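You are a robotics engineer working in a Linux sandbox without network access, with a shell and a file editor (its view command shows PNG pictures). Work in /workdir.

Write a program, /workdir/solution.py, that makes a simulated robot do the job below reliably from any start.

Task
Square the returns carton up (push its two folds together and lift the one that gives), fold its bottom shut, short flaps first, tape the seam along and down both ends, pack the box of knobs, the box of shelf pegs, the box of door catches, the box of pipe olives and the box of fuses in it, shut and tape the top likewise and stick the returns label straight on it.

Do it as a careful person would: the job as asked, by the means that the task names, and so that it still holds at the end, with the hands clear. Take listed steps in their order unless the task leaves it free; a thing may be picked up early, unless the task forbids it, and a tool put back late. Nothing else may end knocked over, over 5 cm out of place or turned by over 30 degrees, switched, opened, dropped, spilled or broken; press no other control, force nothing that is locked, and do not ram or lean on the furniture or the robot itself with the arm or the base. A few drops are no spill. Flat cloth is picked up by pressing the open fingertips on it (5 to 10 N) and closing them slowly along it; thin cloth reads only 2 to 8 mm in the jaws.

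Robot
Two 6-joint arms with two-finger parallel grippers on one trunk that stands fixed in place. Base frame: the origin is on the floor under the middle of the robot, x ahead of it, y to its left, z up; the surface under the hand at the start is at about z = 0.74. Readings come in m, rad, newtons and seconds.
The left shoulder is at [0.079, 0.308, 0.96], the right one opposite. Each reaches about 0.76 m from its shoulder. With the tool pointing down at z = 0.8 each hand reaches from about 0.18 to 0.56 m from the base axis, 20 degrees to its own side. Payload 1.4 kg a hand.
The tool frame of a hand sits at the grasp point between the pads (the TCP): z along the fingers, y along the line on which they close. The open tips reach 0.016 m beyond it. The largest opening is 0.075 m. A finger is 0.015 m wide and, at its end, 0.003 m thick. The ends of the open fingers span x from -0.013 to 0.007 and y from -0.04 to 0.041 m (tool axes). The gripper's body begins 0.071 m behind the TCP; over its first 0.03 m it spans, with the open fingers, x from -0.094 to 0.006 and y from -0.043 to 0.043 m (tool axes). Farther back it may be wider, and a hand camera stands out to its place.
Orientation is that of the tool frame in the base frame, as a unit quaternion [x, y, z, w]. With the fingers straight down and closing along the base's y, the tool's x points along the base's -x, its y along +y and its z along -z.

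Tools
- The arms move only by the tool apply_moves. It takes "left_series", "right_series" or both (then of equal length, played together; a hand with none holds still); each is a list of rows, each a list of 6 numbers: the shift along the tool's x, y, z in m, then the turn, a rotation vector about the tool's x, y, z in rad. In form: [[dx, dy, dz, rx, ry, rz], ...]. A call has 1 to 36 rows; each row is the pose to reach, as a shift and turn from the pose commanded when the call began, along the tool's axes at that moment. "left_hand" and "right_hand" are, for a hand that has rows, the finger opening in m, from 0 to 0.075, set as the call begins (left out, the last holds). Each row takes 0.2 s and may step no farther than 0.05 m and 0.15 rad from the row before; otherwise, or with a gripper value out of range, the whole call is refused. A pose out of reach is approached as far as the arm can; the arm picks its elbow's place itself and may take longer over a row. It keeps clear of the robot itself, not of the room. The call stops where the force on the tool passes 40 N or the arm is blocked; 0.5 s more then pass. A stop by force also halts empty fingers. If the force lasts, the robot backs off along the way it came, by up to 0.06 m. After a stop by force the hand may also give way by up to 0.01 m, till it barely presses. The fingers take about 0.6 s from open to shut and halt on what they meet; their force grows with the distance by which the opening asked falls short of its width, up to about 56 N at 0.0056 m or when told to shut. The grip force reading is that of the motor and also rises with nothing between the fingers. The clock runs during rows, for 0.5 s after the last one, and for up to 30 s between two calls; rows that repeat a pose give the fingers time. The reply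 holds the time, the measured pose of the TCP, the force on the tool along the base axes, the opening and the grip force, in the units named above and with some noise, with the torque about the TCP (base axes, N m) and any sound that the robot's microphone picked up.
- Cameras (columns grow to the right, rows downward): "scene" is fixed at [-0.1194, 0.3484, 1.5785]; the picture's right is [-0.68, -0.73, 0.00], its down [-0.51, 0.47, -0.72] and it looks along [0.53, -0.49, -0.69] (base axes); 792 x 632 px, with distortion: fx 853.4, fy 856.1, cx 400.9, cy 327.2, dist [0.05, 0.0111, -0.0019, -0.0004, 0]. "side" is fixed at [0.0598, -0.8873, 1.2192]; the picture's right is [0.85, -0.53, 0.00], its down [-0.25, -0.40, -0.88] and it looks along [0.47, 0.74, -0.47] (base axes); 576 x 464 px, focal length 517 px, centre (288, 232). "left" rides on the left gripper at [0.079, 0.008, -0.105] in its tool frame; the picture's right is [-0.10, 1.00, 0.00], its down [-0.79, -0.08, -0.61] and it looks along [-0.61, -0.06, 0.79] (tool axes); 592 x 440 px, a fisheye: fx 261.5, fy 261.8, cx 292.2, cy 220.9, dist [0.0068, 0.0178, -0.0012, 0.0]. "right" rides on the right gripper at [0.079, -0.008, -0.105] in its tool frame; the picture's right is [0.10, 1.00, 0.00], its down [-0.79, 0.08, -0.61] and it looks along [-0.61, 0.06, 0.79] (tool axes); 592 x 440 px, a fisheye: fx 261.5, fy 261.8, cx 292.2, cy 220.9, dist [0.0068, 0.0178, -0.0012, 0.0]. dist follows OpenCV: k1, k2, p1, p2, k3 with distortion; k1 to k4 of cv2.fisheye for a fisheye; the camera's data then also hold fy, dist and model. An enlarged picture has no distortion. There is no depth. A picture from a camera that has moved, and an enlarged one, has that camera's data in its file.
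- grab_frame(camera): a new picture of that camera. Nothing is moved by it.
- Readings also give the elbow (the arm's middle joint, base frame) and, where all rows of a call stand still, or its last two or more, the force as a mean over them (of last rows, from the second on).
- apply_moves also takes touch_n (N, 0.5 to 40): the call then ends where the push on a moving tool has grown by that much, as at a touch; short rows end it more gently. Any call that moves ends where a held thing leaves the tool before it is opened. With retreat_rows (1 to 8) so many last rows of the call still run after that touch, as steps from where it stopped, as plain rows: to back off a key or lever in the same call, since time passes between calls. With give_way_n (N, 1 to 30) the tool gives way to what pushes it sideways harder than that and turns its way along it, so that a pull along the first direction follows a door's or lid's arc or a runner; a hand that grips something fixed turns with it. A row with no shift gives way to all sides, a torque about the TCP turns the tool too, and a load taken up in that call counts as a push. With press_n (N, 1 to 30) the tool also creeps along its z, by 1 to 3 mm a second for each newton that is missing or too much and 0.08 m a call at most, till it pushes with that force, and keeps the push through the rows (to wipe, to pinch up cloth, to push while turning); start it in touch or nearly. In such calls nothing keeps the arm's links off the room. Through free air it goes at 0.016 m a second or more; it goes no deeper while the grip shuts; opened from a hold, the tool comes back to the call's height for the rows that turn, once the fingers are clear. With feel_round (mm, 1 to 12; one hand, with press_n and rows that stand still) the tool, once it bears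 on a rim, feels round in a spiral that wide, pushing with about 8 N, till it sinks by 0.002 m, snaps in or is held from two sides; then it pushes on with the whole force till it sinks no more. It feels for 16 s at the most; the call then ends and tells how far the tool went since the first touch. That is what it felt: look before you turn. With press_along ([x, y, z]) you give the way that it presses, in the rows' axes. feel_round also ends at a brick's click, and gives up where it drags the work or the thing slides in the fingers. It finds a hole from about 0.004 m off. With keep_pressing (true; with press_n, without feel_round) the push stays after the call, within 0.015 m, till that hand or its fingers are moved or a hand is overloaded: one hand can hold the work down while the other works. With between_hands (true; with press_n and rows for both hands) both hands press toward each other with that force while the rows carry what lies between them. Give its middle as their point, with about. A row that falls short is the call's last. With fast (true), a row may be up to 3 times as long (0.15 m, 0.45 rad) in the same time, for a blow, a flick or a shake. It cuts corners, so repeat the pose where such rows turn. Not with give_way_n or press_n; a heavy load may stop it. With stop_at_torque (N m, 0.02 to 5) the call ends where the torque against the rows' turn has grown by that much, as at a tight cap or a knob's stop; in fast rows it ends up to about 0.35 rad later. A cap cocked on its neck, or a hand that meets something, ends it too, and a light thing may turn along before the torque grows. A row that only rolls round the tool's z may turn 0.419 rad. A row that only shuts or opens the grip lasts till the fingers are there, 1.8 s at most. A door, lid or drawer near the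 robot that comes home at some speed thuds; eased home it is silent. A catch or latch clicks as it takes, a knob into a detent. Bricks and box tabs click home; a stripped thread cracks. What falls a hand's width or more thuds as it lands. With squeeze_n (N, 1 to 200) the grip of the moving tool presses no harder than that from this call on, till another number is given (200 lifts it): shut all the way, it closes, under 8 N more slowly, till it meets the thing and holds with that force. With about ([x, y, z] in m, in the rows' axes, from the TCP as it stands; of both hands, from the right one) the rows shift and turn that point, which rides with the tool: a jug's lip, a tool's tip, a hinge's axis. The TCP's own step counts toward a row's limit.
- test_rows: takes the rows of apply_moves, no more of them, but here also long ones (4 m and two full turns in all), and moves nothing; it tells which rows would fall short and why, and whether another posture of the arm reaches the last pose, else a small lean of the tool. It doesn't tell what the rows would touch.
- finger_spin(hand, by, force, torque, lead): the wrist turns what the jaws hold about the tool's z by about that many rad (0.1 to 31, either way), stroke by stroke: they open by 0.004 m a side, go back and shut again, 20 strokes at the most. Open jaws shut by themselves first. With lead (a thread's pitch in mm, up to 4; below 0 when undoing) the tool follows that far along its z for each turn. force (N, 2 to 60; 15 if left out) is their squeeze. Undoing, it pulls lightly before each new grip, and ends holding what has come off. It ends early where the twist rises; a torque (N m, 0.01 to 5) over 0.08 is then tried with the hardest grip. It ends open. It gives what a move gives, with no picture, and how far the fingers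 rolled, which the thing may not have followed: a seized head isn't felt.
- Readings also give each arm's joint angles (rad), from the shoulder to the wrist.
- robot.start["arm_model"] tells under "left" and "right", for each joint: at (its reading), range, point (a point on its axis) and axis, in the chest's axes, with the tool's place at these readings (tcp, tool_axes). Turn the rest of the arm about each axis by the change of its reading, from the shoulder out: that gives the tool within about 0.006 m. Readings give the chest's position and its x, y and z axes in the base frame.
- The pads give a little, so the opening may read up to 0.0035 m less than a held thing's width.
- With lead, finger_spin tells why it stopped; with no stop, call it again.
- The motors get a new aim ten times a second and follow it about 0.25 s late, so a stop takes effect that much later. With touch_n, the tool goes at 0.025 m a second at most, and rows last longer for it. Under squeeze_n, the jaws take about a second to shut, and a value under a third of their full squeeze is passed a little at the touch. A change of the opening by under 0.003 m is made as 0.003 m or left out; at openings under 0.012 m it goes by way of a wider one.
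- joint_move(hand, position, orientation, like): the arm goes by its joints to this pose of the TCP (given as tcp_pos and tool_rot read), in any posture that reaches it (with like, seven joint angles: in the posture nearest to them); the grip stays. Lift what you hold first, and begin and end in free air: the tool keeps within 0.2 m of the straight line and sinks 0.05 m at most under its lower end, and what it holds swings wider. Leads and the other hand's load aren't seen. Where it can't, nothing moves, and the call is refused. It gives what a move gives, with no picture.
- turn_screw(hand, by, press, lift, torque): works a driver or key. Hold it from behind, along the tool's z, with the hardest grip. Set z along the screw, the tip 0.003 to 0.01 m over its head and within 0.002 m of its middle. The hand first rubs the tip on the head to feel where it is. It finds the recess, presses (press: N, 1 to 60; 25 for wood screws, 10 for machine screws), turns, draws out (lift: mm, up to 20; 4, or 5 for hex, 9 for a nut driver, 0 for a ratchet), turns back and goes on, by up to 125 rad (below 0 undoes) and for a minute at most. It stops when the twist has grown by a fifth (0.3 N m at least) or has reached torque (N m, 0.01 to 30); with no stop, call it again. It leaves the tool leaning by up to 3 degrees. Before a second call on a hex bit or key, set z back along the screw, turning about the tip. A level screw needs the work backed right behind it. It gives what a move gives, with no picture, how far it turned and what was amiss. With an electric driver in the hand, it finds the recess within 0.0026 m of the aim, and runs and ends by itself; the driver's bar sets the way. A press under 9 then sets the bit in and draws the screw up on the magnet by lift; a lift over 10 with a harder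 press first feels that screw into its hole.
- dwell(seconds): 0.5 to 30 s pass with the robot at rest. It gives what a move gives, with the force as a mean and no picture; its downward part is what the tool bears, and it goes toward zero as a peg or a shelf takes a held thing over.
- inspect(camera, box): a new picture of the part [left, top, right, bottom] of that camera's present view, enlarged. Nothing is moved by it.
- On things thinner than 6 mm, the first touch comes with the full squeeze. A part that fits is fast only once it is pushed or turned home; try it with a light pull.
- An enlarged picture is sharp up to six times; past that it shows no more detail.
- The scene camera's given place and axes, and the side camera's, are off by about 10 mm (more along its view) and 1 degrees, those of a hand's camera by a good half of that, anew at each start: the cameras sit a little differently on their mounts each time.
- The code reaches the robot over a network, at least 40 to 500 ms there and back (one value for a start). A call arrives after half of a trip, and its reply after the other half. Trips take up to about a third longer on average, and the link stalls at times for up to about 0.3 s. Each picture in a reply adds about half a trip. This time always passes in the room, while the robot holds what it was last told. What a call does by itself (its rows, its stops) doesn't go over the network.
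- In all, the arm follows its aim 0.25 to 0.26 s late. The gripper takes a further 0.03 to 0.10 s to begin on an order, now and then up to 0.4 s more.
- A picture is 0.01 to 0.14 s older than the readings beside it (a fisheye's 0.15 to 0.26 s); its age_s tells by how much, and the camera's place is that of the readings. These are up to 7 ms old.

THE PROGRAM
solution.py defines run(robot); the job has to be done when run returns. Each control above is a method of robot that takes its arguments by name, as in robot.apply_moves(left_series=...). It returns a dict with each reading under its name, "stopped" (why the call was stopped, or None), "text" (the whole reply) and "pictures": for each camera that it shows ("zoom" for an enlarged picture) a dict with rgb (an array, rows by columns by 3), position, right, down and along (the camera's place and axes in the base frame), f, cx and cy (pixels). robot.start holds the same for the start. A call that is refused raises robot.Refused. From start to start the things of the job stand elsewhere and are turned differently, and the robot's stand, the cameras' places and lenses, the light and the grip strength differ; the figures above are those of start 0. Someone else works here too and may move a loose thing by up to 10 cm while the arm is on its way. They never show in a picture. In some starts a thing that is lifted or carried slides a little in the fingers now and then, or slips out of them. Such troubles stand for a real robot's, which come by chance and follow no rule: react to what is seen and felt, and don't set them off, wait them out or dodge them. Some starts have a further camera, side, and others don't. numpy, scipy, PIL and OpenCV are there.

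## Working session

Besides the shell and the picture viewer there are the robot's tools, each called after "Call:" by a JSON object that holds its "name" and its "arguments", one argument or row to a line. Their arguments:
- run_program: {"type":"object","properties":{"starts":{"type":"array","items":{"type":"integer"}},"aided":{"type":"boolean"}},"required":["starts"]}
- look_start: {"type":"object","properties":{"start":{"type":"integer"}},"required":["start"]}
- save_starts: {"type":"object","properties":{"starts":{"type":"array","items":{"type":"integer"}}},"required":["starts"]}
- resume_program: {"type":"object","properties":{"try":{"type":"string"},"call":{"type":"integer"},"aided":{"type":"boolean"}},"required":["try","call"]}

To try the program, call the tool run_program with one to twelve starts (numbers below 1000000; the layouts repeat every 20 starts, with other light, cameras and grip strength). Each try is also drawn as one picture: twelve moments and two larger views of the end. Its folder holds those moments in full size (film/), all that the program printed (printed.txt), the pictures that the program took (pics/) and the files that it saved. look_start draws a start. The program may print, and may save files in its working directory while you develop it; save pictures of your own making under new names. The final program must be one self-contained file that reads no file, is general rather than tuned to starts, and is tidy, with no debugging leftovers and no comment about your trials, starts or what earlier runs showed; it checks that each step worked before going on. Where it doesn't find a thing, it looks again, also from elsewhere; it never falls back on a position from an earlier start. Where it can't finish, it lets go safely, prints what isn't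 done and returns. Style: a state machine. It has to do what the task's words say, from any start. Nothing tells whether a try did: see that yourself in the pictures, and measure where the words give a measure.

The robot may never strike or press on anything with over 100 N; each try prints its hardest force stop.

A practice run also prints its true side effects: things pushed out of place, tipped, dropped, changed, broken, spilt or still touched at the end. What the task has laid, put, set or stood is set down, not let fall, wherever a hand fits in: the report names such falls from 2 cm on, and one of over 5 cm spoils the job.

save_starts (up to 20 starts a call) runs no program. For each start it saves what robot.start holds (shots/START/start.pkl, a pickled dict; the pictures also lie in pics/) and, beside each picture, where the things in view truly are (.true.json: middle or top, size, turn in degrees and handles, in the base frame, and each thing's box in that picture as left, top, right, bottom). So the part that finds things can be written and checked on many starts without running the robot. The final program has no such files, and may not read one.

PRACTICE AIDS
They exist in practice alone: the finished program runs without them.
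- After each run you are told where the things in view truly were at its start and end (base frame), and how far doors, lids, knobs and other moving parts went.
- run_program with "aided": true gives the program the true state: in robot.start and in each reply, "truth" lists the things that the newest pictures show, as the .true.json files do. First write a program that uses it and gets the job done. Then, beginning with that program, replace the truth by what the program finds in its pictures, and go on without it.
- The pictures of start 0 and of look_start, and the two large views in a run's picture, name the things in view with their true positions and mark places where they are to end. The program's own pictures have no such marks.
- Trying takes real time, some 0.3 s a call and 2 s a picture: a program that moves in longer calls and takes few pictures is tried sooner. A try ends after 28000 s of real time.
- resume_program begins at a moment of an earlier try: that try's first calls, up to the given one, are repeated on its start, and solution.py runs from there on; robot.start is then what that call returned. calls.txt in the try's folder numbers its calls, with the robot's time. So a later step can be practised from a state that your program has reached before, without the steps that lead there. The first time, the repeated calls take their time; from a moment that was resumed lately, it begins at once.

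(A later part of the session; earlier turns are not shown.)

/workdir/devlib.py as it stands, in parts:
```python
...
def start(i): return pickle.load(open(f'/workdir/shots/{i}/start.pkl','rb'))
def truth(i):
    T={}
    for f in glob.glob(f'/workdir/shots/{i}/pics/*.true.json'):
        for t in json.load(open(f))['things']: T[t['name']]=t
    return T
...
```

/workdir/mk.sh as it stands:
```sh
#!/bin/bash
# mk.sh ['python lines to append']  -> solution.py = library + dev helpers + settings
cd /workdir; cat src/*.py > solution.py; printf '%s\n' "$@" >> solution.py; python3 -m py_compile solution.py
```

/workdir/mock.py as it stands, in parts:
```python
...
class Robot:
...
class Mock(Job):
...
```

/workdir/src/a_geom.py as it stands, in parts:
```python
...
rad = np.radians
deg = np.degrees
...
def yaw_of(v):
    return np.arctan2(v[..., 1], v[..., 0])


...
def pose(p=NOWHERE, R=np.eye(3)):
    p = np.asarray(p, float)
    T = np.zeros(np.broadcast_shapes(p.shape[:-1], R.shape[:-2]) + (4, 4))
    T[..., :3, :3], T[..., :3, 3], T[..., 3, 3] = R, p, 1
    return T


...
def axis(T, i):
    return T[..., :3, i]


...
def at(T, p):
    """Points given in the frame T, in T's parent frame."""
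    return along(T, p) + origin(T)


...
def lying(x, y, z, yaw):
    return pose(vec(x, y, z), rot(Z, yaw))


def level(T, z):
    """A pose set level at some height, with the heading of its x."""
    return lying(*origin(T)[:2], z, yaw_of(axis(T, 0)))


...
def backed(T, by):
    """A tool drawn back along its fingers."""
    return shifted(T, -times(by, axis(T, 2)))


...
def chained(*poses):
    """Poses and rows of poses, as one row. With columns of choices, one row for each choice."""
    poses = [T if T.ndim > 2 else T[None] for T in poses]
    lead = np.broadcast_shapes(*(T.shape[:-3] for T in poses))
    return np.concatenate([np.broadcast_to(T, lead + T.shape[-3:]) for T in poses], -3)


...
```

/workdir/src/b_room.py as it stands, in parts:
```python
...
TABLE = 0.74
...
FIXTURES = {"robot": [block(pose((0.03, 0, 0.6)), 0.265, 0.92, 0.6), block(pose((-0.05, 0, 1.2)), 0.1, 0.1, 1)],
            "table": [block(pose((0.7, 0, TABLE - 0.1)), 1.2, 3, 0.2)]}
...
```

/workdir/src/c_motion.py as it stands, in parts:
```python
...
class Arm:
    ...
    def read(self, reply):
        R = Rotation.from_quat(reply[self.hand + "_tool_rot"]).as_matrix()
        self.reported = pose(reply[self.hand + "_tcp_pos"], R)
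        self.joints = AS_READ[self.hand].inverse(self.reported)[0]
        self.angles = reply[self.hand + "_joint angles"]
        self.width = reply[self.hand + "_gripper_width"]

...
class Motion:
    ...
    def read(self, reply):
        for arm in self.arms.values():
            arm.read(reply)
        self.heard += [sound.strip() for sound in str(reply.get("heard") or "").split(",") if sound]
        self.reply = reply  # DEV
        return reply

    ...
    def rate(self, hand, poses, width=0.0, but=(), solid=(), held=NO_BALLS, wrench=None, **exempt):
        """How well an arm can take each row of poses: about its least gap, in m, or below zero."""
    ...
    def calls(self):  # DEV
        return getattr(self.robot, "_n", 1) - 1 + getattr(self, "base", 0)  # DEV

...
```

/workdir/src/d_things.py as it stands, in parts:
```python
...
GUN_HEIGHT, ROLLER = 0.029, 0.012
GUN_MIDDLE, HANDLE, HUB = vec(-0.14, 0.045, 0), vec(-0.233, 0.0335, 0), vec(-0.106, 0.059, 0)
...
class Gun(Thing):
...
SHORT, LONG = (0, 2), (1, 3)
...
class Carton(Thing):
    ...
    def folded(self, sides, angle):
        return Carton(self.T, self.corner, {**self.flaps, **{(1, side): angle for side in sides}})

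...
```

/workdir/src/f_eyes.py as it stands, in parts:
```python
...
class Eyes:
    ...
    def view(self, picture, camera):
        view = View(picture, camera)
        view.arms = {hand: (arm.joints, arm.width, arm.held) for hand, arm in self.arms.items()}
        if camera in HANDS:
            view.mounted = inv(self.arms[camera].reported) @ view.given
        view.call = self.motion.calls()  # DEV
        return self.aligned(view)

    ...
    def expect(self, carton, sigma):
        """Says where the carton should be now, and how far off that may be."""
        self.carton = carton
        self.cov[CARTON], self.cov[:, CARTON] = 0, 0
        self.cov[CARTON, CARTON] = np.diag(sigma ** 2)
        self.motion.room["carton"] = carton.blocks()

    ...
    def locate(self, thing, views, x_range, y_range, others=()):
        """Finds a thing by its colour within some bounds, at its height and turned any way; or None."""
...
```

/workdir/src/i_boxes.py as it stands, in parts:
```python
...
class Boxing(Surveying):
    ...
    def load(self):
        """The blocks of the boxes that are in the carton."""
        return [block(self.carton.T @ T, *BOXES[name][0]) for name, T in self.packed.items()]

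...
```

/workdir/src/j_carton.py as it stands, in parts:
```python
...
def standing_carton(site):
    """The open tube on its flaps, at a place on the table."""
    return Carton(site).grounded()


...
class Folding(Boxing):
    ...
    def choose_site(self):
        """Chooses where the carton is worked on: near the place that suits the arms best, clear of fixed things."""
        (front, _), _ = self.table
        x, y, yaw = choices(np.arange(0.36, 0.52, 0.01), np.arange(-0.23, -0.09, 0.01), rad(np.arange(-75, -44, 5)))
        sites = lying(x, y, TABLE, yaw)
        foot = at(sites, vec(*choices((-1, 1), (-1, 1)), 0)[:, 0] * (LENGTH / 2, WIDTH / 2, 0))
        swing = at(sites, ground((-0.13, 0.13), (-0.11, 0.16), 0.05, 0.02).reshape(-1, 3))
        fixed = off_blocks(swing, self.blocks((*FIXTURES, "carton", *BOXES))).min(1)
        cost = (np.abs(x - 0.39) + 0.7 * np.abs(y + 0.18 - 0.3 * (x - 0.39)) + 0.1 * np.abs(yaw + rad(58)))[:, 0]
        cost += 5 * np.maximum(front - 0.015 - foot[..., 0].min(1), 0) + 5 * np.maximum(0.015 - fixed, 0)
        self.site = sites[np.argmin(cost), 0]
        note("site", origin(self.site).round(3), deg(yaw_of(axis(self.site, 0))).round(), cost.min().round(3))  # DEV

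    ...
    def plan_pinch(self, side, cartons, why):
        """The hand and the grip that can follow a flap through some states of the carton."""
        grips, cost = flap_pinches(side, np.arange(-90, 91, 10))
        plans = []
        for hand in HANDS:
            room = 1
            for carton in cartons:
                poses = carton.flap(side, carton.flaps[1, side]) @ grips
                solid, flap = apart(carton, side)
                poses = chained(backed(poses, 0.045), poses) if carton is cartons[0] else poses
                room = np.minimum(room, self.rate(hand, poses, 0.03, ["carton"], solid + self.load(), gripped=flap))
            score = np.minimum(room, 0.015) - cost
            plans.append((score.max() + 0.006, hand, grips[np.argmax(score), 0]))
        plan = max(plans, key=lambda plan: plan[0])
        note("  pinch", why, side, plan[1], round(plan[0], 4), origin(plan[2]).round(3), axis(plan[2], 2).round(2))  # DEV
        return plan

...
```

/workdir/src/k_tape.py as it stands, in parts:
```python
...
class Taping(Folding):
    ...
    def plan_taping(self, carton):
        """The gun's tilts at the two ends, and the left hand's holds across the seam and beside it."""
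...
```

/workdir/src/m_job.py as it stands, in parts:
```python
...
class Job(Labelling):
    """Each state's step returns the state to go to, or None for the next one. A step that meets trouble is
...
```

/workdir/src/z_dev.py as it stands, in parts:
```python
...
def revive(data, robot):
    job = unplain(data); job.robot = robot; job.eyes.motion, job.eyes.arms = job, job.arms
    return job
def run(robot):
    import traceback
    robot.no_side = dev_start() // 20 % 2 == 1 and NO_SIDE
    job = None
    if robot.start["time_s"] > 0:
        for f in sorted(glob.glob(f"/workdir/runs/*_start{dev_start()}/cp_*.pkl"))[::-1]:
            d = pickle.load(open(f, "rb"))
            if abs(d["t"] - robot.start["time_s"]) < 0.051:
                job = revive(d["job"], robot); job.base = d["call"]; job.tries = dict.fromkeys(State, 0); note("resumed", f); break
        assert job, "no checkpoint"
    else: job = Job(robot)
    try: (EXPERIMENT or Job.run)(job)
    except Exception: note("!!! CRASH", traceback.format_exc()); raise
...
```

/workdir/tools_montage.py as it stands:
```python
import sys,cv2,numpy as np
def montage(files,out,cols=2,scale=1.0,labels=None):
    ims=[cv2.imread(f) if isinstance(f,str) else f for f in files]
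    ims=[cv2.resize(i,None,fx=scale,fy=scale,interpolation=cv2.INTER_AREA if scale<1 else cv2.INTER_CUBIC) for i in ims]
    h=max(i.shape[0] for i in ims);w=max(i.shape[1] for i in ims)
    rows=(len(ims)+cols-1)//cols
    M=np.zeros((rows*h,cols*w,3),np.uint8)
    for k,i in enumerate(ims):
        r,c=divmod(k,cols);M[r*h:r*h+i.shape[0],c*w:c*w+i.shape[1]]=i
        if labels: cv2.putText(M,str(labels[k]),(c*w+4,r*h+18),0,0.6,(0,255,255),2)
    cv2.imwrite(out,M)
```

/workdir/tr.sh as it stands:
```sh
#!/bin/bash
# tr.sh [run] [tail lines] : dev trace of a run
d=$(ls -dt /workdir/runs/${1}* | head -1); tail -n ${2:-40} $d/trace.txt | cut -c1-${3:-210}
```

```bash
cd /workdir; ./tr.sh 047 80 230; ls runs/047_start0 runs/047_start0/see
```

```text
=== SURVEY call 0 t=0.0 real 0
  see flat [1] sc share 0.92 n 167 0.92 p [ 0.461 -0.304  0.747] wall [ 0.45  -0.22   0.742] yaw -82.7 up -0.00 corner 2 flaps [0, 0, 0, 0]
  plan get a view: 103.3602 (440 of 3240)
  plan get a view: 102.8721 (105 of 3240)
    [2] t=4.7 l p=[381,-69,984] e=[0,-1,0] a=0 F=[-3,1,-1] w=75 r p=[420,-375,974] e=[-1,1,-1] a=0 F=[-2,0,0] w=75
  see learn [4] le share 0.96 n 136 0.96 p [ 0.453 -0.312  0.747] wall [ 0.442 -0.227  0.742] yaw -82.8 up -0.00 corner 2 flaps [0, 0, 0, 0]
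  see learn [5] ri share 0.90 n 100 0.90 p [ 0.451 -0.315  0.747] wall [ 0.441 -0.231  0.742] yaw -83.0 up 0.00 corner 2 flaps [0, 0, 0, 0]
  plan get a view: 108.1488 (108 of 3240)
  plan get a view: 108.1899 (264 of 3240)
    [6] t=10.8 l p=[326,-136,968] e=[0,0,0] a=0 F=[0,-1,1] w=75 r p=[400,-401,912] e=[0,0,0] a=0 F=[0,1,0] w=75
    [7] t=13.0 l p=[278,-175,991] e=[0,-2,3] a=1 F=[0,2,0] w=75 r p=[429,-418,892] e=[1,-1,1] a=1 F=[-2,1,0] w=75
  see learn [9] le share 0.87 n 141 0.87 p [ 0.447 -0.316  0.747] wall [ 0.437 -0.232  0.742] yaw -83.2 up 0.00 corner 2 flaps [0, 0, 0, 0]
  see learn [10] ri share 0.97 n 117 0.97 p [ 0.447 -0.317  0.747] wall [ 0.437 -0.232  0.742] yaw -83.2 up 0.00 corner 2 flaps [0, 0, 0, 0]
  plan get a view: 106.2766 (411 of 3240)
  plan get a view: 106.0161 (103 of 3240)
    [11] t=19.1 l p=[213,-181,930] e=[0,0,-3] a=0 F=[0,-3,0] w=75 r p=[215,-455,933] e=[1,-3,0] a=1 F=[0,-2,0] w=75
  see learn [13] le share 0.96 n 159 0.96 p [ 0.447 -0.316  0.747] wall [ 0.436 -0.232  0.742] yaw -83.0 up 0.00 corner 2 flaps [0, 0, 0, 0]
  see learn [14] ri share 0.98 n 136 0.98 p [ 0.448 -0.316  0.747] wall [ 0.438 -0.232  0.742] yaw -82.9 up 0.00 corner 2 flaps [0, 0, 0, 0]
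  plan get a view: 105.4178 (106 of 3240)
  plan get a view: 105.5414 (321 of 3240)
    [15] t=25.8 l p=[408,-151,945] e=[0,0,0] a=0 F=[-2,3,-2] w=75 r p=[244,-387,1004] e=[0,0,0] a=0 F=[1,1,1] w=75
    [16] t=27.2 l p=[425,-153,949] e=[-1,0,0] a=0 F=[-3,2,-1] w=75 r p=[243,-388,980] e=[1,2,1] a=1 F=[1,0,1] w=75
  see learn [18] le share 0.95 n 153 0.95 p [ 0.448 -0.316  0.747] wall [ 0.437 -0.232  0.742] yaw -82.9 up 0.00 corner 2 flaps [0, 0, 0, 0]
  see learn [19] ri share 0.98 n 122 0.98 p [ 0.448 -0.316  0.747] wall [ 0.437 -0.231  0.742] yaw -82.9 up 0.00 corner 2 flaps [0, 0, 0, 0]
  plan get a view: 105.3801 (413 of 3240)
  plan get a view: 105.4622 (104 of 3240)
    [20] t=29.8 l p=[426,-152,950] e=[0,1,1] a=0 F=[1,-1,0] w=75 r p=[242,-388,978] e=[1,1,0] a=1 F=[0,1,0] w=75
  see learn [22] le share 0.94 n 153 0.94 p [ 0.448 -0.316  0.747] wall [ 0.437 -0.231  0.742] yaw -82.9 up 0.00 corner 2 flaps [0, 0, 0, 0]
  see learn [23] ri share 0.97 n 122 0.97 p [ 0.448 -0.316  0.747] wall [ 0.437 -0.231  0.742] yaw -82.8 up 0.00 corner 2 flaps [0, 0, 0, 0]
  plan get a view: 105.1843 (323 of 2160)
  plan get a view: 104.6830 (230 of 2160)
    [24] t=34.6 l p=[406,145,957] e=[-1,1,-2] a=0 F=[2,-3,1] w=75 r p=[414,-551,952] e=[-5,5,-1] a=1 F=[-3,1,0] w=75
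  see learn [26] le share 0.81 n 59 0.81 p [ 0.448 -0.315  0.747] wall [ 0.437 -0.231  0.742] yaw -82.9 up 0.00 corner 2 flaps [0, 0, 0, 0]
  see learn [26] ri share 1.00 n 43 1.00 p [ 0.448 -0.315  0.747] wall [ 0.438 -0.231  0.742] yaw -82.8 up 0.00 corner 2 flaps [0, 0, 0, 0]
  see learn [28] sc share 0.96 n 182 0.96 p [ 0.448 -0.315  0.747] wall [ 0.437 -0.231  0.742] yaw -82.8 up 0.00 corner 2 flaps [0, 0, 0, -1]
  see learn [28] si share 0.99 n 153 0.99 p [ 0.447 -0.314  0.747] wall [ 0.436 -0.23   0.742] yaw -82.9 up 0.00 corner 2 flaps [0, 0, 0, -1]
card [ 0.709 -0.315  0.74 ] 14.0
table [[0.285, 0.9], [-0.87, 0.32]]
  see locate tape gun [28] le+ri+le+ri+le+ri+le+ri+le+ri+le+ri+sc+si share 0.88 n 184 0.90/0.78/0.94 p [ 0.522 -0.652  0.769] yaw 3.0 TRUE [0.509, -0.651, 0.769] 2.0 0
  see locate knobs [28] le+ri+le+ri+le+ri+le+ri+le+ri+le+ri+sc+si share 1.00 n 90 1.00/1.00/1.00 p [ 0.413 -0.042  0.756] yaw 76.2 TRUE [0.407, -0.046, 0.758] 76.0 0
  see locate shelf pegs [28] le+ri+le+ri+le+ri+le+ri+le+ri+le+ri+sc+si share 0.90 n 69 1.00/0.95/0.75 p [0.356 0.109 0.753] yaw 19.5 TRUE [0.35, 0.102, 0.755] 19.0 0
  see locate door catches [28] le+ri+le+ri+le+ri+le+ri+le+ri+le+ri+sc+si share 0.50 n 66 0.69/0.40/0.35 p [0.519 0.098 0.757] yaw 68.8 TRUE [0.514, 0.089, 0.757] -113.0 0
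  see locate pipe olives [28] le+ri+le+ri+le+ri+le+ri+le+ri+le+ri+sc+si share 0.76 n 78 0.65/0.65/0.96 p [ 0.523 -0.03   0.753] yaw 143.9 TRUE [0.516, -0.035, 0.756] -37.0 0
  see locate fuses [28] le+ri+le+ri+le+ri+le+ri+le+ri+le+ri+sc+si share 0.53 n 64 0.90/0.45/0.27 p [0.403 0.261 0.753] yaw 150.8 TRUE [0.399, 0.252, 0.754] -30.0 0
  see locate label [28] le+ri+le+ri+le+ri+le+ri+le+ri+le+ri+sc+si share 0.77 n 65 1.00/0.80/0.42 p [0.656 0.066 0.816] yaw -6.2 TRUE [0.654, 0.06, 0.815] -97.0 0
=== CLEAR call 28 t=34.6 real 52
runs/047_start0:
calls.txt
cp_0000_SURVEY.pkl
cp_0028_CLEAR.pkl
film
film.png
pics
printed.txt
see
solution.py
trace.txt

runs/047_start0/see:
0001_000_flat.jpg
0001_000_flat.pkl
0004_002_learn.jpg
0004_002_learn.pkl
0005_004_learn.jpg
0005_004_learn.pkl
0009_006_learn.jpg
0009_006_learn.pkl
0010_008_learn.jpg
0010_008_learn.pkl
0013_010_learn.jpg
0013_010_learn.pkl
0014_012_learn.jpg
0014_012_learn.pkl
0018_014_learn.jpg
0018_014_learn.pkl
0019_016_learn.jpg
0019_016_learn.pkl
0022_018_learn.jpg
0022_018_learn.pkl
0023_020_learn.jpg
0023_020_learn.pkl
0026_022_learn.jpg
0026_022_learn.pkl
0026_024_learn.jpg
0026_024_learn.pkl
0028_026_learn.jpg
0028_026_learn.pkl
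0028_028_learn.jpg
0028_028_learn.pkl
0028_030_locate_tape_gun.jpg
0028_031_locate_knobs.jpg
0028_032_locate_shelf_pegs.jpg
0028_033_locate_door_catches.jpg
0028_034_locate_pipe_olives.jpg
0028_035_locate_fuses.jpg
0028_036_locate_label.jpg
```

```bash
cd /workdir && cat devlib.py | head -40; python3 - <<'E'
import devlib as D
for i in range(20):
    T=D.truth(i)
    print(i,[ (k,v.get('centre'),v.get('yaw')) for k,v in T.items() if 'gun' in k])
E
ls tmp | head -80
```

```text
import numpy as np, cv2, pickle, json, glob, os
from tools_montage import montage
def load_pic(path):
    c=json.load(open(path[:-4]+'.json')); c={k:(np.array(v) if isinstance(v,list) else v) for k,v in c.items()}
    c['rgb']=cv2.imread(path)[:,:,::-1].copy(); return c
def start(i): return pickle.load(open(f'/workdir/shots/{i}/start.pkl','rb'))
def truth(i):
    T={}
    for f in glob.glob(f'/workdir/shots/{i}/pics/*.true.json'):
        for t in json.load(open(f))['things']: T[t['name']]=t
    return T
def project(c,P):
    P=np.asarray(P,float); d=P-c['position']
    x=d@c['right'];y=d@c['down'];z=d@c['along']
    m=c.get('model');k=c.get('dist')
    if m=='fisheye':
        r=np.hypot(x,y)+1e-12;t=np.arctan2(r,z);t2=t*t
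        td=t*(1+t2*(k[0]+t2*(k[1]+t2*(k[2]+t2*k[3]))));a=x/r*td;b=y/r*td
    else:
        z=np.maximum(z,1e-3);a=x/z;b=y/z
        if m=='radial':
            r2=a*a+b*b;s=1+r2*(k[0]+r2*(k[1]+r2*k[4]))
            a,b=a*s+2*k[2]*a*b+k[3]*(r2+2*a*a),b*s+k[2]*(r2+2*b*b)+2*k[3]*a*b
    return np.stack([c['cx']+c['f']*a,c['cy']+c.get('fy',c['f'])*b],-1)
def ortho(c,z,x0,x1,y0,y1,res=0.001):
    xs=np.arange(x1,x0,-res);ys=np.arange(y1,y0,-res)
    X,Y=np.meshgrid(xs,ys,indexing='ij')
    uv=project(c,np.stack([X,Y,np.full_like(X,z)],-1)).astype(np.float32)
    return cv2.remap(c['rgb'],uv[...,0],uv[...,1],cv2.INTER_CUBIC)
def grid(im,x1,y1,res,step=0.1):
    im=im.copy();h,w=im.shape[:2]
    for k in range(-200,200):
        v=k*step;r=int(round((x1-v)/res));cc=int(round((y1-v)/res))
        if 0<=r<h: im[r,::3]=(0,255,255);cv2.putText(im,f'{v:.2f}',(0,r),0,0.35,(0,255,255))
        if 0<=cc<w: im[::3,cc]=(0,255,255);cv2.putText(im,f'{v:.2f}',(cc,10),0,0.35,(0,255,255))
    return im
0 []
1 []
2 []
3 []
4 []
5 []
6 []
7 []
8 []
9 []
10 []
11 []
12 []
13 []
14 []
15 []
16 []
17 []
18 []
19 []
a.png
b.png
c.png
c1.py
c2.py
c3.py
c4.py
cal_fits.pkl
coll.py
f1.py
fake.py
fake_start5
g.py
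lay.py
mock
o.py
s1.py
t1.py
tones.pkl
v0.py
v1.py
v2.py
v3.py
w.py
```

```bash
cd /workdir && cat > tmp/mkguns.py <<'E'
import sys,glob
sys.path.insert(0,'/workdir')
import devlib as D
exec(''.join(open(f).read() for f in sorted(glob.glob('/workdir/src/*.py'))))
class R:
    def __init__(s,i): s.start=D.start(i)
G={}
for i in range(20):
    j=Job(R(i));P=j.robot.start['pictures']
    views=[j.eyes.view(P[c],c) for c in P if c!='left']
    views=[v for v in views if v.camera=='right']
    g=j.eyes.locate(Gun(),views,(0.2,0.8),(-0.85,-0.4))
    f=j.eyes.last
    T=(g or f.thing).T
    G[i]=level(T,TABLE+GUN_HEIGHT)
    print(i,g is not None,round(f.share,2),at(T,GUN_MIDDLE).round(3),deg(yaw_of(axis(T,0))).round())
pickle.dump(G,open('/workdir/tmp/guns.pkl','wb'))
E
cd tmp && time python3 mkguns.py
```

```text
0 True 0.33 [ 0.467 -0.656  0.769] -21.0
1 True 0.58 [ 0.61  -0.737  0.769] 10.0
2 True 0.7 [ 0.587 -0.559  0.769] 12.0
3 True 0.6 [ 0.502 -0.634  0.769] 14.0
4 True 0.56 [ 0.595 -0.69   0.769] 0.0
5 True 0.62 [ 0.44  -0.611  0.769] 2.0
6 True 0.49 [ 0.666 -0.636  0.769] 31.0
7 True 0.4 [ 0.561 -0.642  0.769] 0.0
8 True 0.65 [ 0.544 -0.588  0.769] -13.0
9 True 0.56 [ 0.529 -0.544  0.769] 25.0
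10 False 0.31 [ 0.415 -0.635  0.769] 166.0
11 False 0.29 [ 0.355 -0.531  0.769] 145.0
12 True 0.42 [ 0.575 -0.718  0.769] 16.0
13 True 0.48 [ 0.593 -0.588  0.769] -15.0
14 False 0.31 [ 0.582 -0.689  0.769] 2.0
15 True 0.35 [ 0.415 -0.635  0.769] 148.0
16 True 0.4 [ 0.4   -0.599  0.769] -20.0
17 True 0.57 [ 0.439 -0.605  0.769] 8.0
18 True 0.71 [ 0.6   -0.606  0.769] 11.0
19 True 0.94 [ 0.549 -0.591  0.769] 37.0
real	0m5.494s
user	0m10.064s
sys	0m0.387s
```

```bash
cd /workdir && python3 - <<'E'
import sys,glob
exec(''.join(open(f).read() for f in sorted(glob.glob('/workdir/src/*.py'))))
G=pickle.load(open('tmp/guns.pkl','rb'))
def g(x,y,yaw): return lying(x,y,TABLE+GUN_HEIGHT,rad(yaw))@pose(-GUN_MIDDLE)
G[0]=g(.509,-.651,2);G[5]=g(.36+.095*np.cos(rad(10)),-.649+.03,10);G[10]=g(.42,-.635,0);G[11]=g(.36,-.53,-15);G[15]=g(.42,-.635,-10)
pickle.dump(G,open('tmp/guns.pkl','wb'))
E
time python3 mock.py 0; cat tmp/mock/0/trace.txt | cut -c1-200
```

```text
0 While trying to fold the bottom's long flaps: the arms can't fold a flap.
Not done: fold the bottom's long flaps; tape the bottom; turn the carton over; pack the boxes; fold the top's short flaps; fold the top's long flaps; tape the top; put the tape gun back; stick the label on.
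=== SURVEY t=0 calls 1 pics 0 cpu 0
=== CLEAR t=45 calls 1 pics 18 cpu 0
site [ 0.43 -0.17  0.74] -60.0 0.045
  shuttle knobs by left lean 0 skew 0 to [0.52  0.26  0.758] 180.0
  plan get a view: 102.4120 (343 of 3240)
  shuttle pipe olives by right lean 0 skew 0 to [0.38  0.02  0.756] -150.0
=== SQUARE t=84 calls 20 pics 30 cpu 1
  plan square the carton: 0.0212 (108 of 108)
  squaring 0.02 [25] [0.1] [0.1] [0.] 0.036 0.035
  plan get a view: 102.7669 (155 of 3240)
  plan get a view: 102.4075 (242 of 3240)
=== STAND t=121 calls 32 pics 36 cpu 1
  plan stand the carton up: 0.0153 (5 of 8)
  stand left 28 80 [0.05  0.    0.074] [-0.77  0.   -0.64]
  plan get a view: 102.7393 (120 of 3240)
  plan get a view: 102.3639 (144 of 3240)
=== BOTTOM_SHORT t=145 calls 43 pics 42 cpu 1
  pinch crease 0 right 0.0193 [-0.032  0.     0.074] [ 0.34  0.   -0.94]
  plan fold a flap: 0.0193 (1 of 1)
  pinch crease 2 right 0.0188 [0.    0.    0.074] [-0.34  0.   -0.94]
  plan fold a flap: 0.0188 (1 of 1)
  plan get a view: 102.2300 (53 of 3240)
  plan push two flaps in: 0.0165 (1 of 1)
    tips [(8, 0.066), (8, 0.066)]
    tips [(38, 0.066), (38, 0.066)]
    tips [(68, 0.066), (68, 0.066)]
    tips [(98, 0.066), (98, 0.066)]
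    tips [(128, 0.066), (128, 0.066)]
    tips [(152, 0.066), (152, 0.066)]
    tips [(152, 0.066), (152, 0.066)]
  plan get a view: 102.6471 (166 of 3240)
  plan get a view: 102.2579 (142 of 3240)
=== BOTTOM_LONG t=187 calls 66 pics 60 cpu 2
  pinch crease 1 left -0.0092 [0.1   0.    0.074] [-0.94  0.   -0.34]
  plan fold a flap: -0.0092 (0 of 1)
!!! TROUBLE BOTTOM_LONG the arms can't fold a flap
  plan get a view: 102.7613 (166 of 3240)
  plan get a view: 102.6885 (142 of 3240)
real	0m2.148s
user	0m2.376s
sys	0m0.120s
```

```bash
cd /workdir && cat > tmp/sites.py <<'E'
import sys,os
sys.path.insert(0,'/workdir')
os.chdir('/workdir')
import mock as M
from mock import *
os.makedirs('tmp/mock/s',exist_ok=True);os.chdir('tmp/mock/s')
M.note=lambda *a:None
r=Robot(0);j=Mock(r);r.job=j;j.i=0;j.t0=0;j.room=dict(FIXTURES)
def at_site(x,y,yaw):
    j.site=lying(x,y,TABLE,rad(yaw));c=standing_carton(j.site);j.eyes.expect(c,np.zeros(15));return c
def crease(c,side,a):
    return j.plan_pinch(side,[c.folded([side],t) for t in np.linspace(0,rad(a),3)],'')
if __name__=='__main__':
  for yaw in map(int,sys.argv[1:]):
    print('yaw',yaw)
    for x in (0.34,0.37,0.40,0.43,0.46):
        s=f'{x:.2f} '
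        for y in (-0.22,-0.18,-0.14,-0.10,-0.06):
            c=at_site(x,y,yaw)
            a=[crease(c,k,45) for k in SHORT]
            c2=c.folded(SHORT,rad(87))
            b=[crease(c2,1,76),crease(c2.folded([1],rad(42)),3,76)]
            c3=c2.folded(LONG,rad(50));j.eyes.expect(c3,np.zeros(15))
            t=j.plan_taping(c3)[0]
            f=lambda v:f'{max(-99,int(round(1000*v))):3d}'
            s+=f' | {y:.2f}: {f(min(p[0] for p in a))} {f(b[0][0])}{b[0][1][0]}{f(b[1][0])}{b[1][1][0]} t{f(t)}'
        print(s,flush=True)
E
(python3 tmp/sites.py -45 -60 > tmp/s_a.txt & python3 tmp/sites.py -75 -90 > tmp/s_b.txt; wait); cat tmp/s_a.txt tmp/s_b.txt
```

```text
yaw -45
0.34  | -0.22:  18  -8l -8l t-57 | -0.18:  19  -8l -8l t-55 | -0.14:  19  -8l -8l t-44 | -0.10:  19  -8l -8l t-40 | -0.06:  19  -8l -8l t-36
0.37  | -0.22:  15  -8l -8l t-20 | -0.18:  18  -8l -8l t-19 | -0.14:  19  -8l -8l t-18 | -0.10:  19  -8l -8l t-13 | -0.06:  19  -8l -8l t-10
0.40  | -0.22:  11  -8l -8l t -5 | -0.18:  14  -8l -8l t  3 | -0.14:  16  -8l -8l t 10 | -0.10:  18  -8l -8l t 15 | -0.06:  18  -8l -8l t 15
0.43  | -0.22:  10  -8l -8l t -9 | -0.18:  10  -8l -8l t  1 | -0.14:  10  -8l -8l t  9 | -0.10:  10  -8l -8l t 12 | -0.06:  10  -8l -8l t 16
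0.46  | -0.22:  10  -8l -8l t-15 | -0.18:  10  -8l -8l t -6 | -0.14:  10  -8l -8l t  2 | -0.10:  10  -8l -8l t  9 | -0.06:  10  -8l -8l t 14
yaw -60
0.34  | -0.22:  19  -8l -8l t  2 | -0.18:  19  -8l -8l t  8 | -0.14:  19  -8l -8l t  8 | -0.10:  19  -8l -8l t 10 | -0.06:  19  -8l -8l t-11
0.37  | -0.22:  19  -8l -8l t  1 | -0.18:  19  -8l -8l t  9 | -0.14:  19  -8l -8l t 14 | -0.10:  19  -8l -8l t 10 | -0.06:  19  -8l -8l t-10
0.40  | -0.22:  19  -8l -8l t -6 | -0.18:  19  -8l -8l t  2 | -0.14:  19  -8l -8l t  9 | -0.10:  19  -8l -8l t  1 | -0.06:  19  -8l -8l t-18
0.43  | -0.22:  17  -8l -8l t -8 | -0.18:  19  -8l -8l t  1 | -0.14:  19  -8l -8l t  6 | -0.10:  19  -8l -8l t-11 | -0.06:  18  -8l -8l t-22
0.46  | -0.22:  12  -8l -8l t-14 | -0.18:  14  -8l -8l t -6 | -0.14:  16  -8l -8l t -3 | -0.10:  16  -8l -8l t-19 | -0.06:  13  -8l -8l t-29
yaw -75
0.34  | -0.22:  19  -8l -8l t -1 | -0.18:  19  -8l -8l t-20 | -0.14:  19  -8l -8l t-32 | -0.10:  19  -8l -8l t-34 | -0.06:  13  -8l -9l t-99
0.37  | -0.22:  19  -8l -8l t -3 | -0.18:  19  -8l -8l t-19 | -0.14:  19  -8l -8l t-29 | -0.10:  19  -8l -8l t-39 | -0.06:  11  -8l -9l t-99
0.40  | -0.22:  19  -8l -8l t-30 | -0.18:  19  -8l -8l t-22 | -0.14:  19  -8l -8l t-36 | -0.10:  17  -8l -9l t-37 | -0.06:  10  -8l -9l t-99
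0.43  | -0.22:  19  -8l -8l t-33 | -0.18:  19  -8l -8l t-36 | -0.14:  19  -8l -8l t-37 | -0.10:  14  -8l -9l t-37 | -0.06:  10  -8l -9l t-99
0.46  | -0.22:  19  -8l -8l t-44 | -0.18:  19  -8l -8l t-41 | -0.14:  17  -8l -8l t-41 | -0.10:  10  -8l -9l t-40 | -0.06:  10  -8l -9l t-99
yaw -90
0.34  | -0.22:  19  -8l -8l t-37 | -0.18:  19  -8l -9l t-99 | -0.14:  15  -8l -9l t-99 | -0.10:  10  -8l -9l t-99 | -0.06:  10  -7l -9l t-99
0.37  | -0.22:  19  -8l -9l t-36 | -0.18:  19  -8l -9l t-44 | -0.14:  14  -8l -9l t-99 | -0.10:  10  -8l -9l t-99 | -0.06:  10  -7l -9l t-99
0.40  | -0.22:  19  -8l -9l t-44 | -0.18:  18  -8l -9l t-40 | -0.14:  12  -8l -9l t-99 | -0.10:  10  -8l -9l t-99 | -0.06:   5  -7l-15l t-99
0.43  | -0.22:  19  -9l -9l t-41 | -0.18:  16  -8l -9l t-37 | -0.14:  10  -8l -9l t-99 | -0.10:  10  -8l -9l t-99 | -0.06:   4  -8l-15l t-99
0.46  | -0.22:  18  -9l -9l t-40 | -0.18:  11  -9l -9l t-43 | -0.14:  10  -9l -9l t-99 | -0.10:   5  -8l -9l t-99 | -0.06:   4  -8l-15l t-99
```

```bash
cd /workdir && python3 - <<'E'
s=open('src/j_carton.py').read()
old=s[s.index("                poses = chained(backed(poses, 0.045), poses) if carton is cartons[0] else poses"):s.index("            score = np.minimum(room, 0.015) - cost\n")]
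new='''                poses, width = (chained(backed(poses, 0.045), poses), 0.04) if carton is cartons[0] else (poses, 0)
                room = np.minimum(room, self.rate(hand, poses, width, ["carton"], solid + self.load(), gripped=flap))
'''
s=s.replace(old,new)
open('src/j_carton.py','w').write(s)
E
(python3 tmp/sites.py -50 -55 > tmp/s_a.txt & python3 tmp/sites.py -60 -65 > tmp/s_b.txt; wait); cat tmp/s_a.txt tmp/s_b.txt; sed -n 1,60p old/exp/e17.py | head -80; ls old/exp
```

```text
yaw -50
0.34  | -0.22:  19   5l  4l t-38 | -0.18:  19   5l  4l t-35 | -0.14:  19   5l  4l t-29 | -0.10:  19   5l  0l t-24 | -0.06:  19   5l  0l t-18
0.37  | -0.22:  18   5l  4l t -2 | -0.18:  19   5l  4l t -2 | -0.14:  19   5l  4l t  1 | -0.10:  19   5l  4l t  3 | -0.06:  19   5l  0l t  5
0.40  | -0.22:  15   5l  4l t -6 | -0.18:  18   5l  4l t  2 | -0.14:  19   5l  4l t 10 | -0.10:  19   5l  4l t 11 | -0.06:  19   5l  4l t 11
0.43  | -0.22:  10   5l  4l t -8 | -0.18:  12   5l  4l t  1 | -0.14:  15   5l  4l t  9 | -0.10:  15   5l  4l t 12 | -0.06:  15   5l  4l t 13
0.46  | -0.22:  10   5l  4l t-15 | -0.18:  10   5l  4l t -6 | -0.14:  10   5l  4l t  2 | -0.10:  10   5l  4l t 10 | -0.06:  10   5l  4l t  5
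yaw -55
0.34  | -0.22:  19   5l  4l t-18 | -0.18:  19   5l  4l t-12 | -0.14:  19   5l  4l t -9 | -0.10:  19   5l  0l t -6 | -0.06:  19   5l  0l t -6
0.37  | -0.22:  19   5l  4l t  1 | -0.18:  19   5l  4l t  9 | -0.14:  19   5l  4l t 15 | -0.10:  19   5l  4l t 15 | -0.06:  19   5l  0l t  0
0.40  | -0.22:  18   5l  4l t -6 | -0.18:  19   5l  4l t  2 | -0.14:  19   5l  4l t 10 | -0.10:  19   5l  4l t 13 | -0.06:  19   5l  4l t  0
0.43  | -0.22:  14   5l  4l t-13 | -0.18:  17   5l  4l t  1 | -0.14:  19   5l  4l t  9 | -0.10:  19   5l  4l t  6 | -0.06:  19   5l  4l t  0
0.46  | -0.22:  10   5l  4l t-15 | -0.18:  10   5l  4l t -6 | -0.14:  11   5l  4l t  2 | -0.10:  12   5l  4l t  4 | -0.06:  10   5l  4l t-10
yaw -60
0.34  | -0.22:  19   5l  4l t  2 | -0.18:  19   5l  4l t  8 | -0.14:  19   5l  4l t  8 | -0.10:  19   5l  4l t 10 | -0.06:  19   5l  0l t-11
0.37  | -0.22:  19   5l  4l t  1 | -0.18:  19   5l  4l t  9 | -0.14:  19   5l  4l t 14 | -0.10:  19   5l  4l t 10 | -0.06:  19   5l  4l t-10
0.40  | -0.22:  19   5l  4l t -6 | -0.18:  19   5l  4l t  2 | -0.14:  19   5l  4l t  9 | -0.10:  19   5l  4l t  1 | -0.06:  19   5l  4l t-18
0.43  | -0.22:  17   5l  4l t -8 | -0.18:  19   5l  4l t  1 | -0.14:  19   5l  4l t  6 | -0.10:  19   5l  4l t-11 | -0.06:  18   5l  4l t-22
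0.46  | -0.22:  12   5l  4l t-14 | -0.18:  14   5l  4l t -6 | -0.14:  16   5l  4l t -3 | -0.10:  16   5l  4l t-19 | -0.06:  13   5l  4l t-29
yaw -65
0.34  | -0.22:  19   5l  4l t  2 | -0.18:  19   5l  4l t  8 | -0.14:  19   5l  4l t  8 | -0.10:  19   5l  4l t -2 | -0.06:  19   5l  4l t-25
0.37  | -0.22:  19   5l  4l t  1 | -0.18:  19   5l  4l t  9 | -0.14:  19   5l  4l t  8 | -0.10:  19   5l  4l t -7 | -0.06:  19   5l  4l t-22
0.40  | -0.22:  19   5l  4l t -6 | -0.18:  19   5l  4l t  3 | -0.14:  19   5l  4l t -1 | -0.10:  19   5l  4l t-18 | -0.06:  17   5l  4l t-26
0.43  | -0.22:  19   5l  4l t-11 | -0.18:  19   5l  4l t-13 | -0.14:  19   5l  4l t-17 | -0.10:  19   5l  4l t-29 | -0.06:  14   5l  4l t-37
0.46  | -0.22:  16   5l  4l t-14 | -0.18:  19   5l  4l t-16 | -0.14:  19   5l  4l t-19 | -0.10:  18   5l  4l t-36 | -0.06:  10   5l  4l t-42
def run(robot):
    A=resume(robot,'017',18); start5(A)
    C=Carton(pose((0.431,-0.187,0.827),rot(Z,rad(-89))@rot(X,rad(90))),rad(86))
    A.room.things['carton']=C.blocks()
    A.travel('right',HOME['right'])
    h=stand_up(A,C,(0.42,-0.2),rad(-60));retrue(A,C)
    A.travel(h,HOME[h])
    c=plan_bend(A,C,0,(0,25,45));bend(A,C,0,(12,25,45),c,rest=30);retrue(A,C)
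    c=plan_bend(A,C,2,(0,25,45));bend(A,C,2,(45,),c,rest=30);retrue(A,C)
    A.travel(c[0],HOME[c[0]]);snap(A,'end','scene')
e1.py
e10.py
e11.py
e12.py
e13.py
e14.py
e15.py
e16.py
e17.py
e18.py
e19.py
e2.py
e20.py
e21.py
e22.py
e23.py
e24.py
e25.py
e26.py
e27.py
e28.py
e29.py
e3.py
e30.py
e31.py
e32.py
e4.py
e5.py
e6.py
e7.py
e8.py
e9.py
lib1.py
lib2.py
lib3.py
lib4.py
```

```bash
cd /workdir && python3 - <<'E'
s=open('src/j_carton.py').read()
s=s.replace("np.arange(-0.23, -0.09, 0.01), rad(np.arange(-75, -44, 5)))","np.arange(-0.22, -0.07, 0.01), rad(np.arange(-66, -44, 3)))")
s=s.replace("(np.abs(x - 0.39) + 0.7 * np.abs(y + 0.18 - 0.3 * (x - 0.39)) + 0.1 * np.abs(yaw + rad(58)))","(np.abs(x - 0.39) + 0.7 * np.abs(y + 0.15 - 0.6 * (x - 0.39)) + 0.1 * np.abs(yaw + 1 - 1.7 * (x - 0.39)))")
open('src/j_carton.py','w').write(s)
E
(python3 mock.py 0 1 2 3 4 5 6 7 8 9 > tmp/s_a.txt 2>&1 & python3 mock.py 10 11 12 13 14 15 16 17 18 19 > tmp/s_b.txt 2>&1; wait); cat tmp/s_a.txt tmp/s_b.txt | grep -v "^Not done" | cut -c1-200; grep -h "^site" tmp/mock/{0..19}/trace.txt
```

```text
0 While trying to pack the boxes: an arm finds no free way.
1 Traceback (most recent call last):
  File "/workdir/mock.py", line 63, in <module>
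    r=Robot(i);j=Mock(r);r.job=j;j.i=i;j.t0=time.time();print(i,end=' ');j.run();sys.stdout.flush()
                                                                         ~~~~~^^
  File "<string>", line 2657, in run
  File "<string>", line 2670, in clear
  File "<string>", line 1746, in make_room
  File "<string>", line 1746, in <genexpr>
  File "<string>", line 1700, in reach_of
ValueError: cannot reshape array of size 0 into shape (0,newaxis)
10 While trying to make room for the carton: an arm finds no free way.
11 While trying to fold the top's long flaps: the arms can't fold a flap.
12 While trying to make room for the carton: the arms can't get a view.
Traceback (most recent call last):
  File "<string>", line 2657, in run
  File "<string>", line 2670, in clear
  File "<string>", line 1751, in make_room
  File "<string>", line 1726, in shuttle
  File "<string>", line 1511, in put
  File "<string>", line 1355, in approach
  File "<string>", line 1347, in vantage
  File "<string>", line 1294, in best
Trouble: the arms can't get a view

During handling of the above exception, another exception occurred:

Traceback (most recent call last):
  File "/workdir/mock.py", line 63, in <module>
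    r=Robot(i);j=Mock(r);r.job=j;j.i=i;j.t0=time.time();print(i,end=' ');j.run();sys.stdout.flush()
                                                                         ~~~~~^^
  File "<string>", line 2662, in run
  File "<string>", line 2693, in recover
  File "<string>", line 2715, in set_down
  File "<string>", line 1515, in put
  File "<string>", line 1504, in release
  File "<string>", line 578, in grip
  File "/workdir/mock.py", line 32, in move
    return Job.move(s,paths,*a,**k)
           ~~~~~~~~^^^^^^^^^^^^^^^^
  File "<string>", line 526, in move
  File "<string>", line 548, in send
  File "/workdir/mock.py", line 16, in apply_moves
    w=k[h+'_hand'];assert 0<=w<=0.075;s.job.arms[h].width=w if w>0 else s.job.between
                          ^^^^^^^^^^^
AssertionError
site [ 0.44 -0.12  0.74] -51.0 0.052
site [ 0.49 -0.09  0.74] -54.0 0.111
site [ 0.39 -0.15  0.74] -57.0 0.001
site [ 0.39 -0.15  0.74] -57.0 0.001
site [ 0.46 -0.11  0.74] -51.0 0.072grep: tmp/mock/2/trace.txt: No such file or directory
grep: tmp/mock/3/trace.txt: No such file or directory
grep: tmp/mock/4/trace.txt: No such file or directory
grep: tmp/mock/5/trace.txt: No such file or directory
grep: tmp/mock/6/trace.txt: No such file or directory
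grep: tmp/mock/7/trace.txt: No such file or directory
grep: tmp/mock/8/trace.txt: No such file or directory
grep: tmp/mock/9/trace.txt: No such file or directory
grep: tmp/mock/13/trace.txt: No such file or directory
grep: tmp/mock/14/trace.txt: No such file or directory
grep: tmp/mock/15/trace.txt: No such file or directory
grep: tmp/mock/16/trace.txt: No such file or directory
grep: tmp/mock/17/trace.txt: No such file or directory
grep: tmp/mock/18/trace.txt: No such file or directory
grep: tmp/mock/19/trace.txt: No such file or directory
```

```bash
cd /workdir && ./mk.sh 'STOP=("PACK",)' 'TRIES=1'
```

```text
(no output)
```

Call:
{"name": "resume_program", "arguments": {
  "try": "047_start0",
  "call": 28,
  "aided": true
}}

```text
start 0: the program crashed; ended at 35 s after 0 calls; force stops 0; side effects: none; picture: runs/048_start0/film.png
truly, at the start (base frame, m): returns carton middle [0.429, -0.235, 0.742], turned -83.0 degrees; box of knobs middle [0.407, -0.046, 0.758], turned 76.0 degrees; returns carton inside top [0.385, -0.24, 0.828], turned -83.0 degrees; box of shelf pegs middle [0.35, 0.102, 0.755], turned 19.0 degrees; box of door catches middle [0.514, 0.089, 0.757], turned -113.0 degrees; box of pipe olives middle [0.516, -0.035, 0.756], turned -37.0 degrees; box of fuses middle [0.399, 0.252, 0.754], turned -30.0 degrees; returns label middle [0.654, 0.06, 0.815], turned -97.0 degrees; returns carton left bottom flap middle [0.335, -0.211, 0.749], turned to 0.0 degrees (shut 90.0, open 0.0); returns carton front bottom flap middle [0.336, -0.246, 0.742], turned to 0.0 degrees (shut 90.0, open 0.0); returns carton left wall middle [0.425, -0.2, 0.749], turned to 2.0 degrees (shut 90.0, open 0.0); returns carton back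 bottom flap middle [0.357, -0.415, 0.752], turned to 0.0 degrees (shut 90.0, open 0.0); returns carton left top flap middle [0.514, -0.189, 0.749], turned to 0.0 degrees (shut 90.0, open 0.0); returns carton front top flap middle [0.522, -0.223, 0.742], turned to 0.0 degrees (shut 90.0, open 0.0); returns carton back wall middle [0.45, -0.403, 0.752], turned to 178.0 degrees (shut 90.0, open 0.0); returns carton right bottom flap middle [0.365, -0.449, 0.745], turned to -0.0 degrees (shut 90.0, open 0.0)
truly, at the end (base frame, m): returns carton middle [0.429, -0.235, 0.742], turned -83.0 degrees; box of knobs middle [0.407, -0.046, 0.758], turned 76.0 degrees; returns carton inside top [0.385, -0.24, 0.828], turned -83.0 degrees; box of shelf pegs middle [0.35, 0.102, 0.755], turned 19.0 degrees; box of door catches middle [0.514, 0.089, 0.757], turned -113.0 degrees; box of pipe olives middle [0.516, -0.035, 0.756], turned -37.0 degrees; box of fuses middle [0.399, 0.252, 0.754], turned -30.0 degrees; returns label middle [0.654, 0.06, 0.815], turned -97.0 degrees; returns carton right bottom flap middle [0.365, -0.449, 0.745], turned to -0.0 degrees (shut 90.0, open 0.0); red tape gun middle [0.509, -0.651, 0.769], turned 2.0 degrees; returns carton right wall middle [0.454, -0.439, 0.745], turned to 2.0 degrees (shut 90.0, open 0.0); returns carton back bottom flap middle [0.357, -0.415, 0.752], turned to 0.0 degrees (shut 90.0, open 0.0); returns carton back wall middle [0.45, -0.403, 0.752], turned to 178.0 degrees (shut 90.0, open 0.0); returns carton right top flap middle [0.543, -0.427, 0.745], turned to -0.0 degrees (shut 90.0, open 0.0); returns carton back top flap middle [0.543, -0.392, 0.752], turned to 0.0 degrees (shut 90.0, open 0.0); label feeder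 middle [0.68, 0.057, 0.777], turned -97.0 degrees
truly, parts that move: returns carton left bottom flap turns from 90 (shut) to 0 (open) degrees: 0 at the start, 0 to 0 on the way, 0 at the end; returns carton front bottom flap turns from 90 (shut) to 0 (open) degrees: 0 at the start, 0 to 0 on the way, 0 at the end; returns carton left wall turns from 90 (shut) to 0 (open) degrees: 2 at the start, 2 to 2 on the way, 2 at the end; returns carton back bottom flap turns from 90 (shut) to 0 (open) degrees: 0 at the start, 0 to 0 on the way, 0 at the end; returns carton left top flap turns from 90 (shut) to 0 (open) degrees: 0 at the start, 0 to 0 on the way, 0 at the end; returns carton front top flap turns from 90 (shut) to 0 (open) degrees: 0 at the start, 0 to 0 on the way, 0 at the end; returns carton back wall turns from 90 (shut) to 0 (open) degrees: 178 at the start, 178 to 178 on the way, 178 at the end; returns carton right bottom flap turns from 90 (shut) to 0 (open) degrees: -0 at the start, -0 to -0 on the way, -0 at the end
Traceback (most recent call last):
  File "solution.py", line 2797, in run
    assert job, "no checkpoint"
           ^^^
AssertionError: no checkpoint
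```

```bash
cd /workdir && tail -3 runs/047_start0/calls.txt; python3 - <<'E'
s=open('src/z_dev.py').read()
old=s[s.index("            d = pickle.load(open(f, \"rb\"))"):s.index("                job = revive(")]
new='''            call = int(os.path.basename(f).split("_")[1])
            try: t = [float(l.split()[1]) for l in open(os.path.dirname(f) + "/calls.txt") if l.split()[0] == str(call)]
            except OSError: continue
            if t and abs(t[0] - robot.start["time_s"]) < 0.11:
                d = pickle.load(open(f, "rb"))
'''
s=s.replace(old,new)
s=s.replace('assert job, "no checkpoint"','assert job, ("no checkpoint", robot.start["time_s"], list(robot.start))')
open('src/z_dev.py','w').write(s)
E
./mk.sh 'STOP=("PACK",)' 'TRIES=1'; cat runs/048_start0/calls.txt | tail -3
```

```text
26 34.9 s grab_frame
27 35.1 s grab_frame
28 35.3 s grab_frame
26 34.9 s grab_frame
27 35.1 s grab_frame
28 35.3 s grab_frame
```

Call:
{"name": "resume_program", "arguments": {
  "try": "047_start0",
  "call": 28,
  "aided": true
}}

```text
start 0: the program ran to its end; ended at 297 s after 219 calls; force stops 0; side effects: none; picture: runs/049_start0/film.png
truly, at the start (base frame, m): returns carton middle [0.429, -0.235, 0.742], turned -83.0 degrees; box of knobs middle [0.407, -0.046, 0.758], turned 76.0 degrees; returns carton inside top [0.385, -0.24, 0.828], turned -83.0 degrees; box of shelf pegs middle [0.35, 0.102, 0.755], turned 19.0 degrees; box of door catches middle [0.514, 0.089, 0.757], turned -113.0 degrees; box of pipe olives middle [0.516, -0.035, 0.756], turned -37.0 degrees; box of fuses middle [0.399, 0.252, 0.754], turned -30.0 degrees; returns label middle [0.654, 0.06, 0.815], turned -97.0 degrees; returns carton left bottom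 flap middle [0.335, -0.211, 0.749], turned to 0.0 degrees (shut 90.0, open 0.0); returns carton front bottom flap middle [0.336, -0.246, 0.742], turned to 0.0 degrees (shut 90.0, open 0.0); returns carton left wall middle [0.425, -0.2, 0.749], turned to 2.0 degrees (shut 90.0, open 0.0); returns carton back bottom flap middle [0.357, -0.415, 0.752], turned to 0.0 degrees (shut 90.0, open 0.0); returns carton left top flap middle [0.514, -0.189, 0.749], turned to 0.0 degrees (shut 90.0, open 0.0); returns carton front top flap middle [0.522, -0.223, 0.742], turned to 0.0 degrees (shut 90.0, open 0.0); returns carton back wall middle [0.45, -0.403, 0.752], turned to 178.0 degrees (shut 90.0, open 0.0); returns carton right bottom flap middle [0.365, -0.449, 0.745], turned to -0.0 degrees (shut 90.0, open 0.0)
truly, at the end (base frame, m): returns carton middle [0.29, -0.189, 0.876], turned -53.0 degrees; box of knobs middle [0.513, 0.272, 0.758], turned -180.0 degrees; returns carton inside top [0.359, -0.136, 0.921], turned -53.0 degrees; box of shelf pegs middle [0.35, 0.102, 0.755], turned 19.0 degrees; box of door catches middle [0.514, 0.089, 0.757], turned -113.0 degrees; box of pipe olives middle [0.612, 0.249, 0.756], turned 60.0 degrees; box of fuses middle [0.399, 0.252, 0.754], turned -30.0 degrees; returns label middle [0.654, 0.06, 0.815], turned -97.0 degrees; returns carton back bottom flap middle [0.405, -0.108, 0.955], turned to 49.7 degrees (shut 90.0, open 0.0); returns carton front bottom flap middle [0.317, -0.168, 0.954], turned to 51.9 degrees (shut 90.0, open 0.0); returns carton left bottom flap middle [0.312, -0.077, 0.922], turned to 91.8 degrees (shut 90.0, open 0.0); returns carton right bottom flap middle [0.41, -0.2, 0.923], turned to 89.7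 degrees (shut 90.0, open 0.0); returns carton back wall middle [0.432, -0.088, 0.876], turned to 92.3 degrees (shut 90.0, open 0.0); returns carton right wall middle [0.435, -0.235, 0.876], turned to 87.7 degrees (shut 90.0, open 0.0); returns carton left wall middle [0.287, -0.042, 0.876], turned to 87.7 degrees (shut 90.0, open 0.0); returns carton front top flap middle [0.29, -0.188, 0.783], turned to 1.2 degrees (shut 90.0, open 0.0)
truly, parts that move: returns carton left bottom flap turns from 90 (shut) to 0 (open) degrees: 0 at the start, 0 to 152.5 on the way, 91.8 at the end; returns carton front bottom flap turns from 90 (shut) to 0 (open) degrees: 0 at the start, -13.3 to 90.2 on the way, 51.9 at the end; returns carton left wall turns from 90 (shut) to 0 (open) degrees: 2 at the start, 2 to 135 on the way, 87.7 at the end; returns carton back bottom flap turns from 90 (shut) to 0 (open) degrees: 0 at the start, -12.8 to 87.2 on the way, 49.7 at the end; returns carton left top flap turns from 90 (shut) to 0 (open) degrees: 0 at the start, -1 to 0 on the way, -1 at the end; returns carton front top flap turns from 90 (shut) to 0 (open) degrees: 0 at the start, 0 to 1.4 on the way, 1.2 at the end; returns carton back wall turns from 90 (shut) to 0 (open) degrees: 178 at the start, 45 to 178 on the way, 92.3 at the end; returns carton right bottom flap turns from 90 (shut) to 0 (open) degrees: -0 at the start, -0.8 to 149.5 on the way, 89.7 at the end
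While trying to tape the bottom: stopped in row 20 (right hand): the held thing left the tool.
Not done: tape the bottom; turn the carton over; pack the boxes; fold the top's short flaps; fold the top's long flaps; tape the top; put the tape gun back; stick the label on.
```

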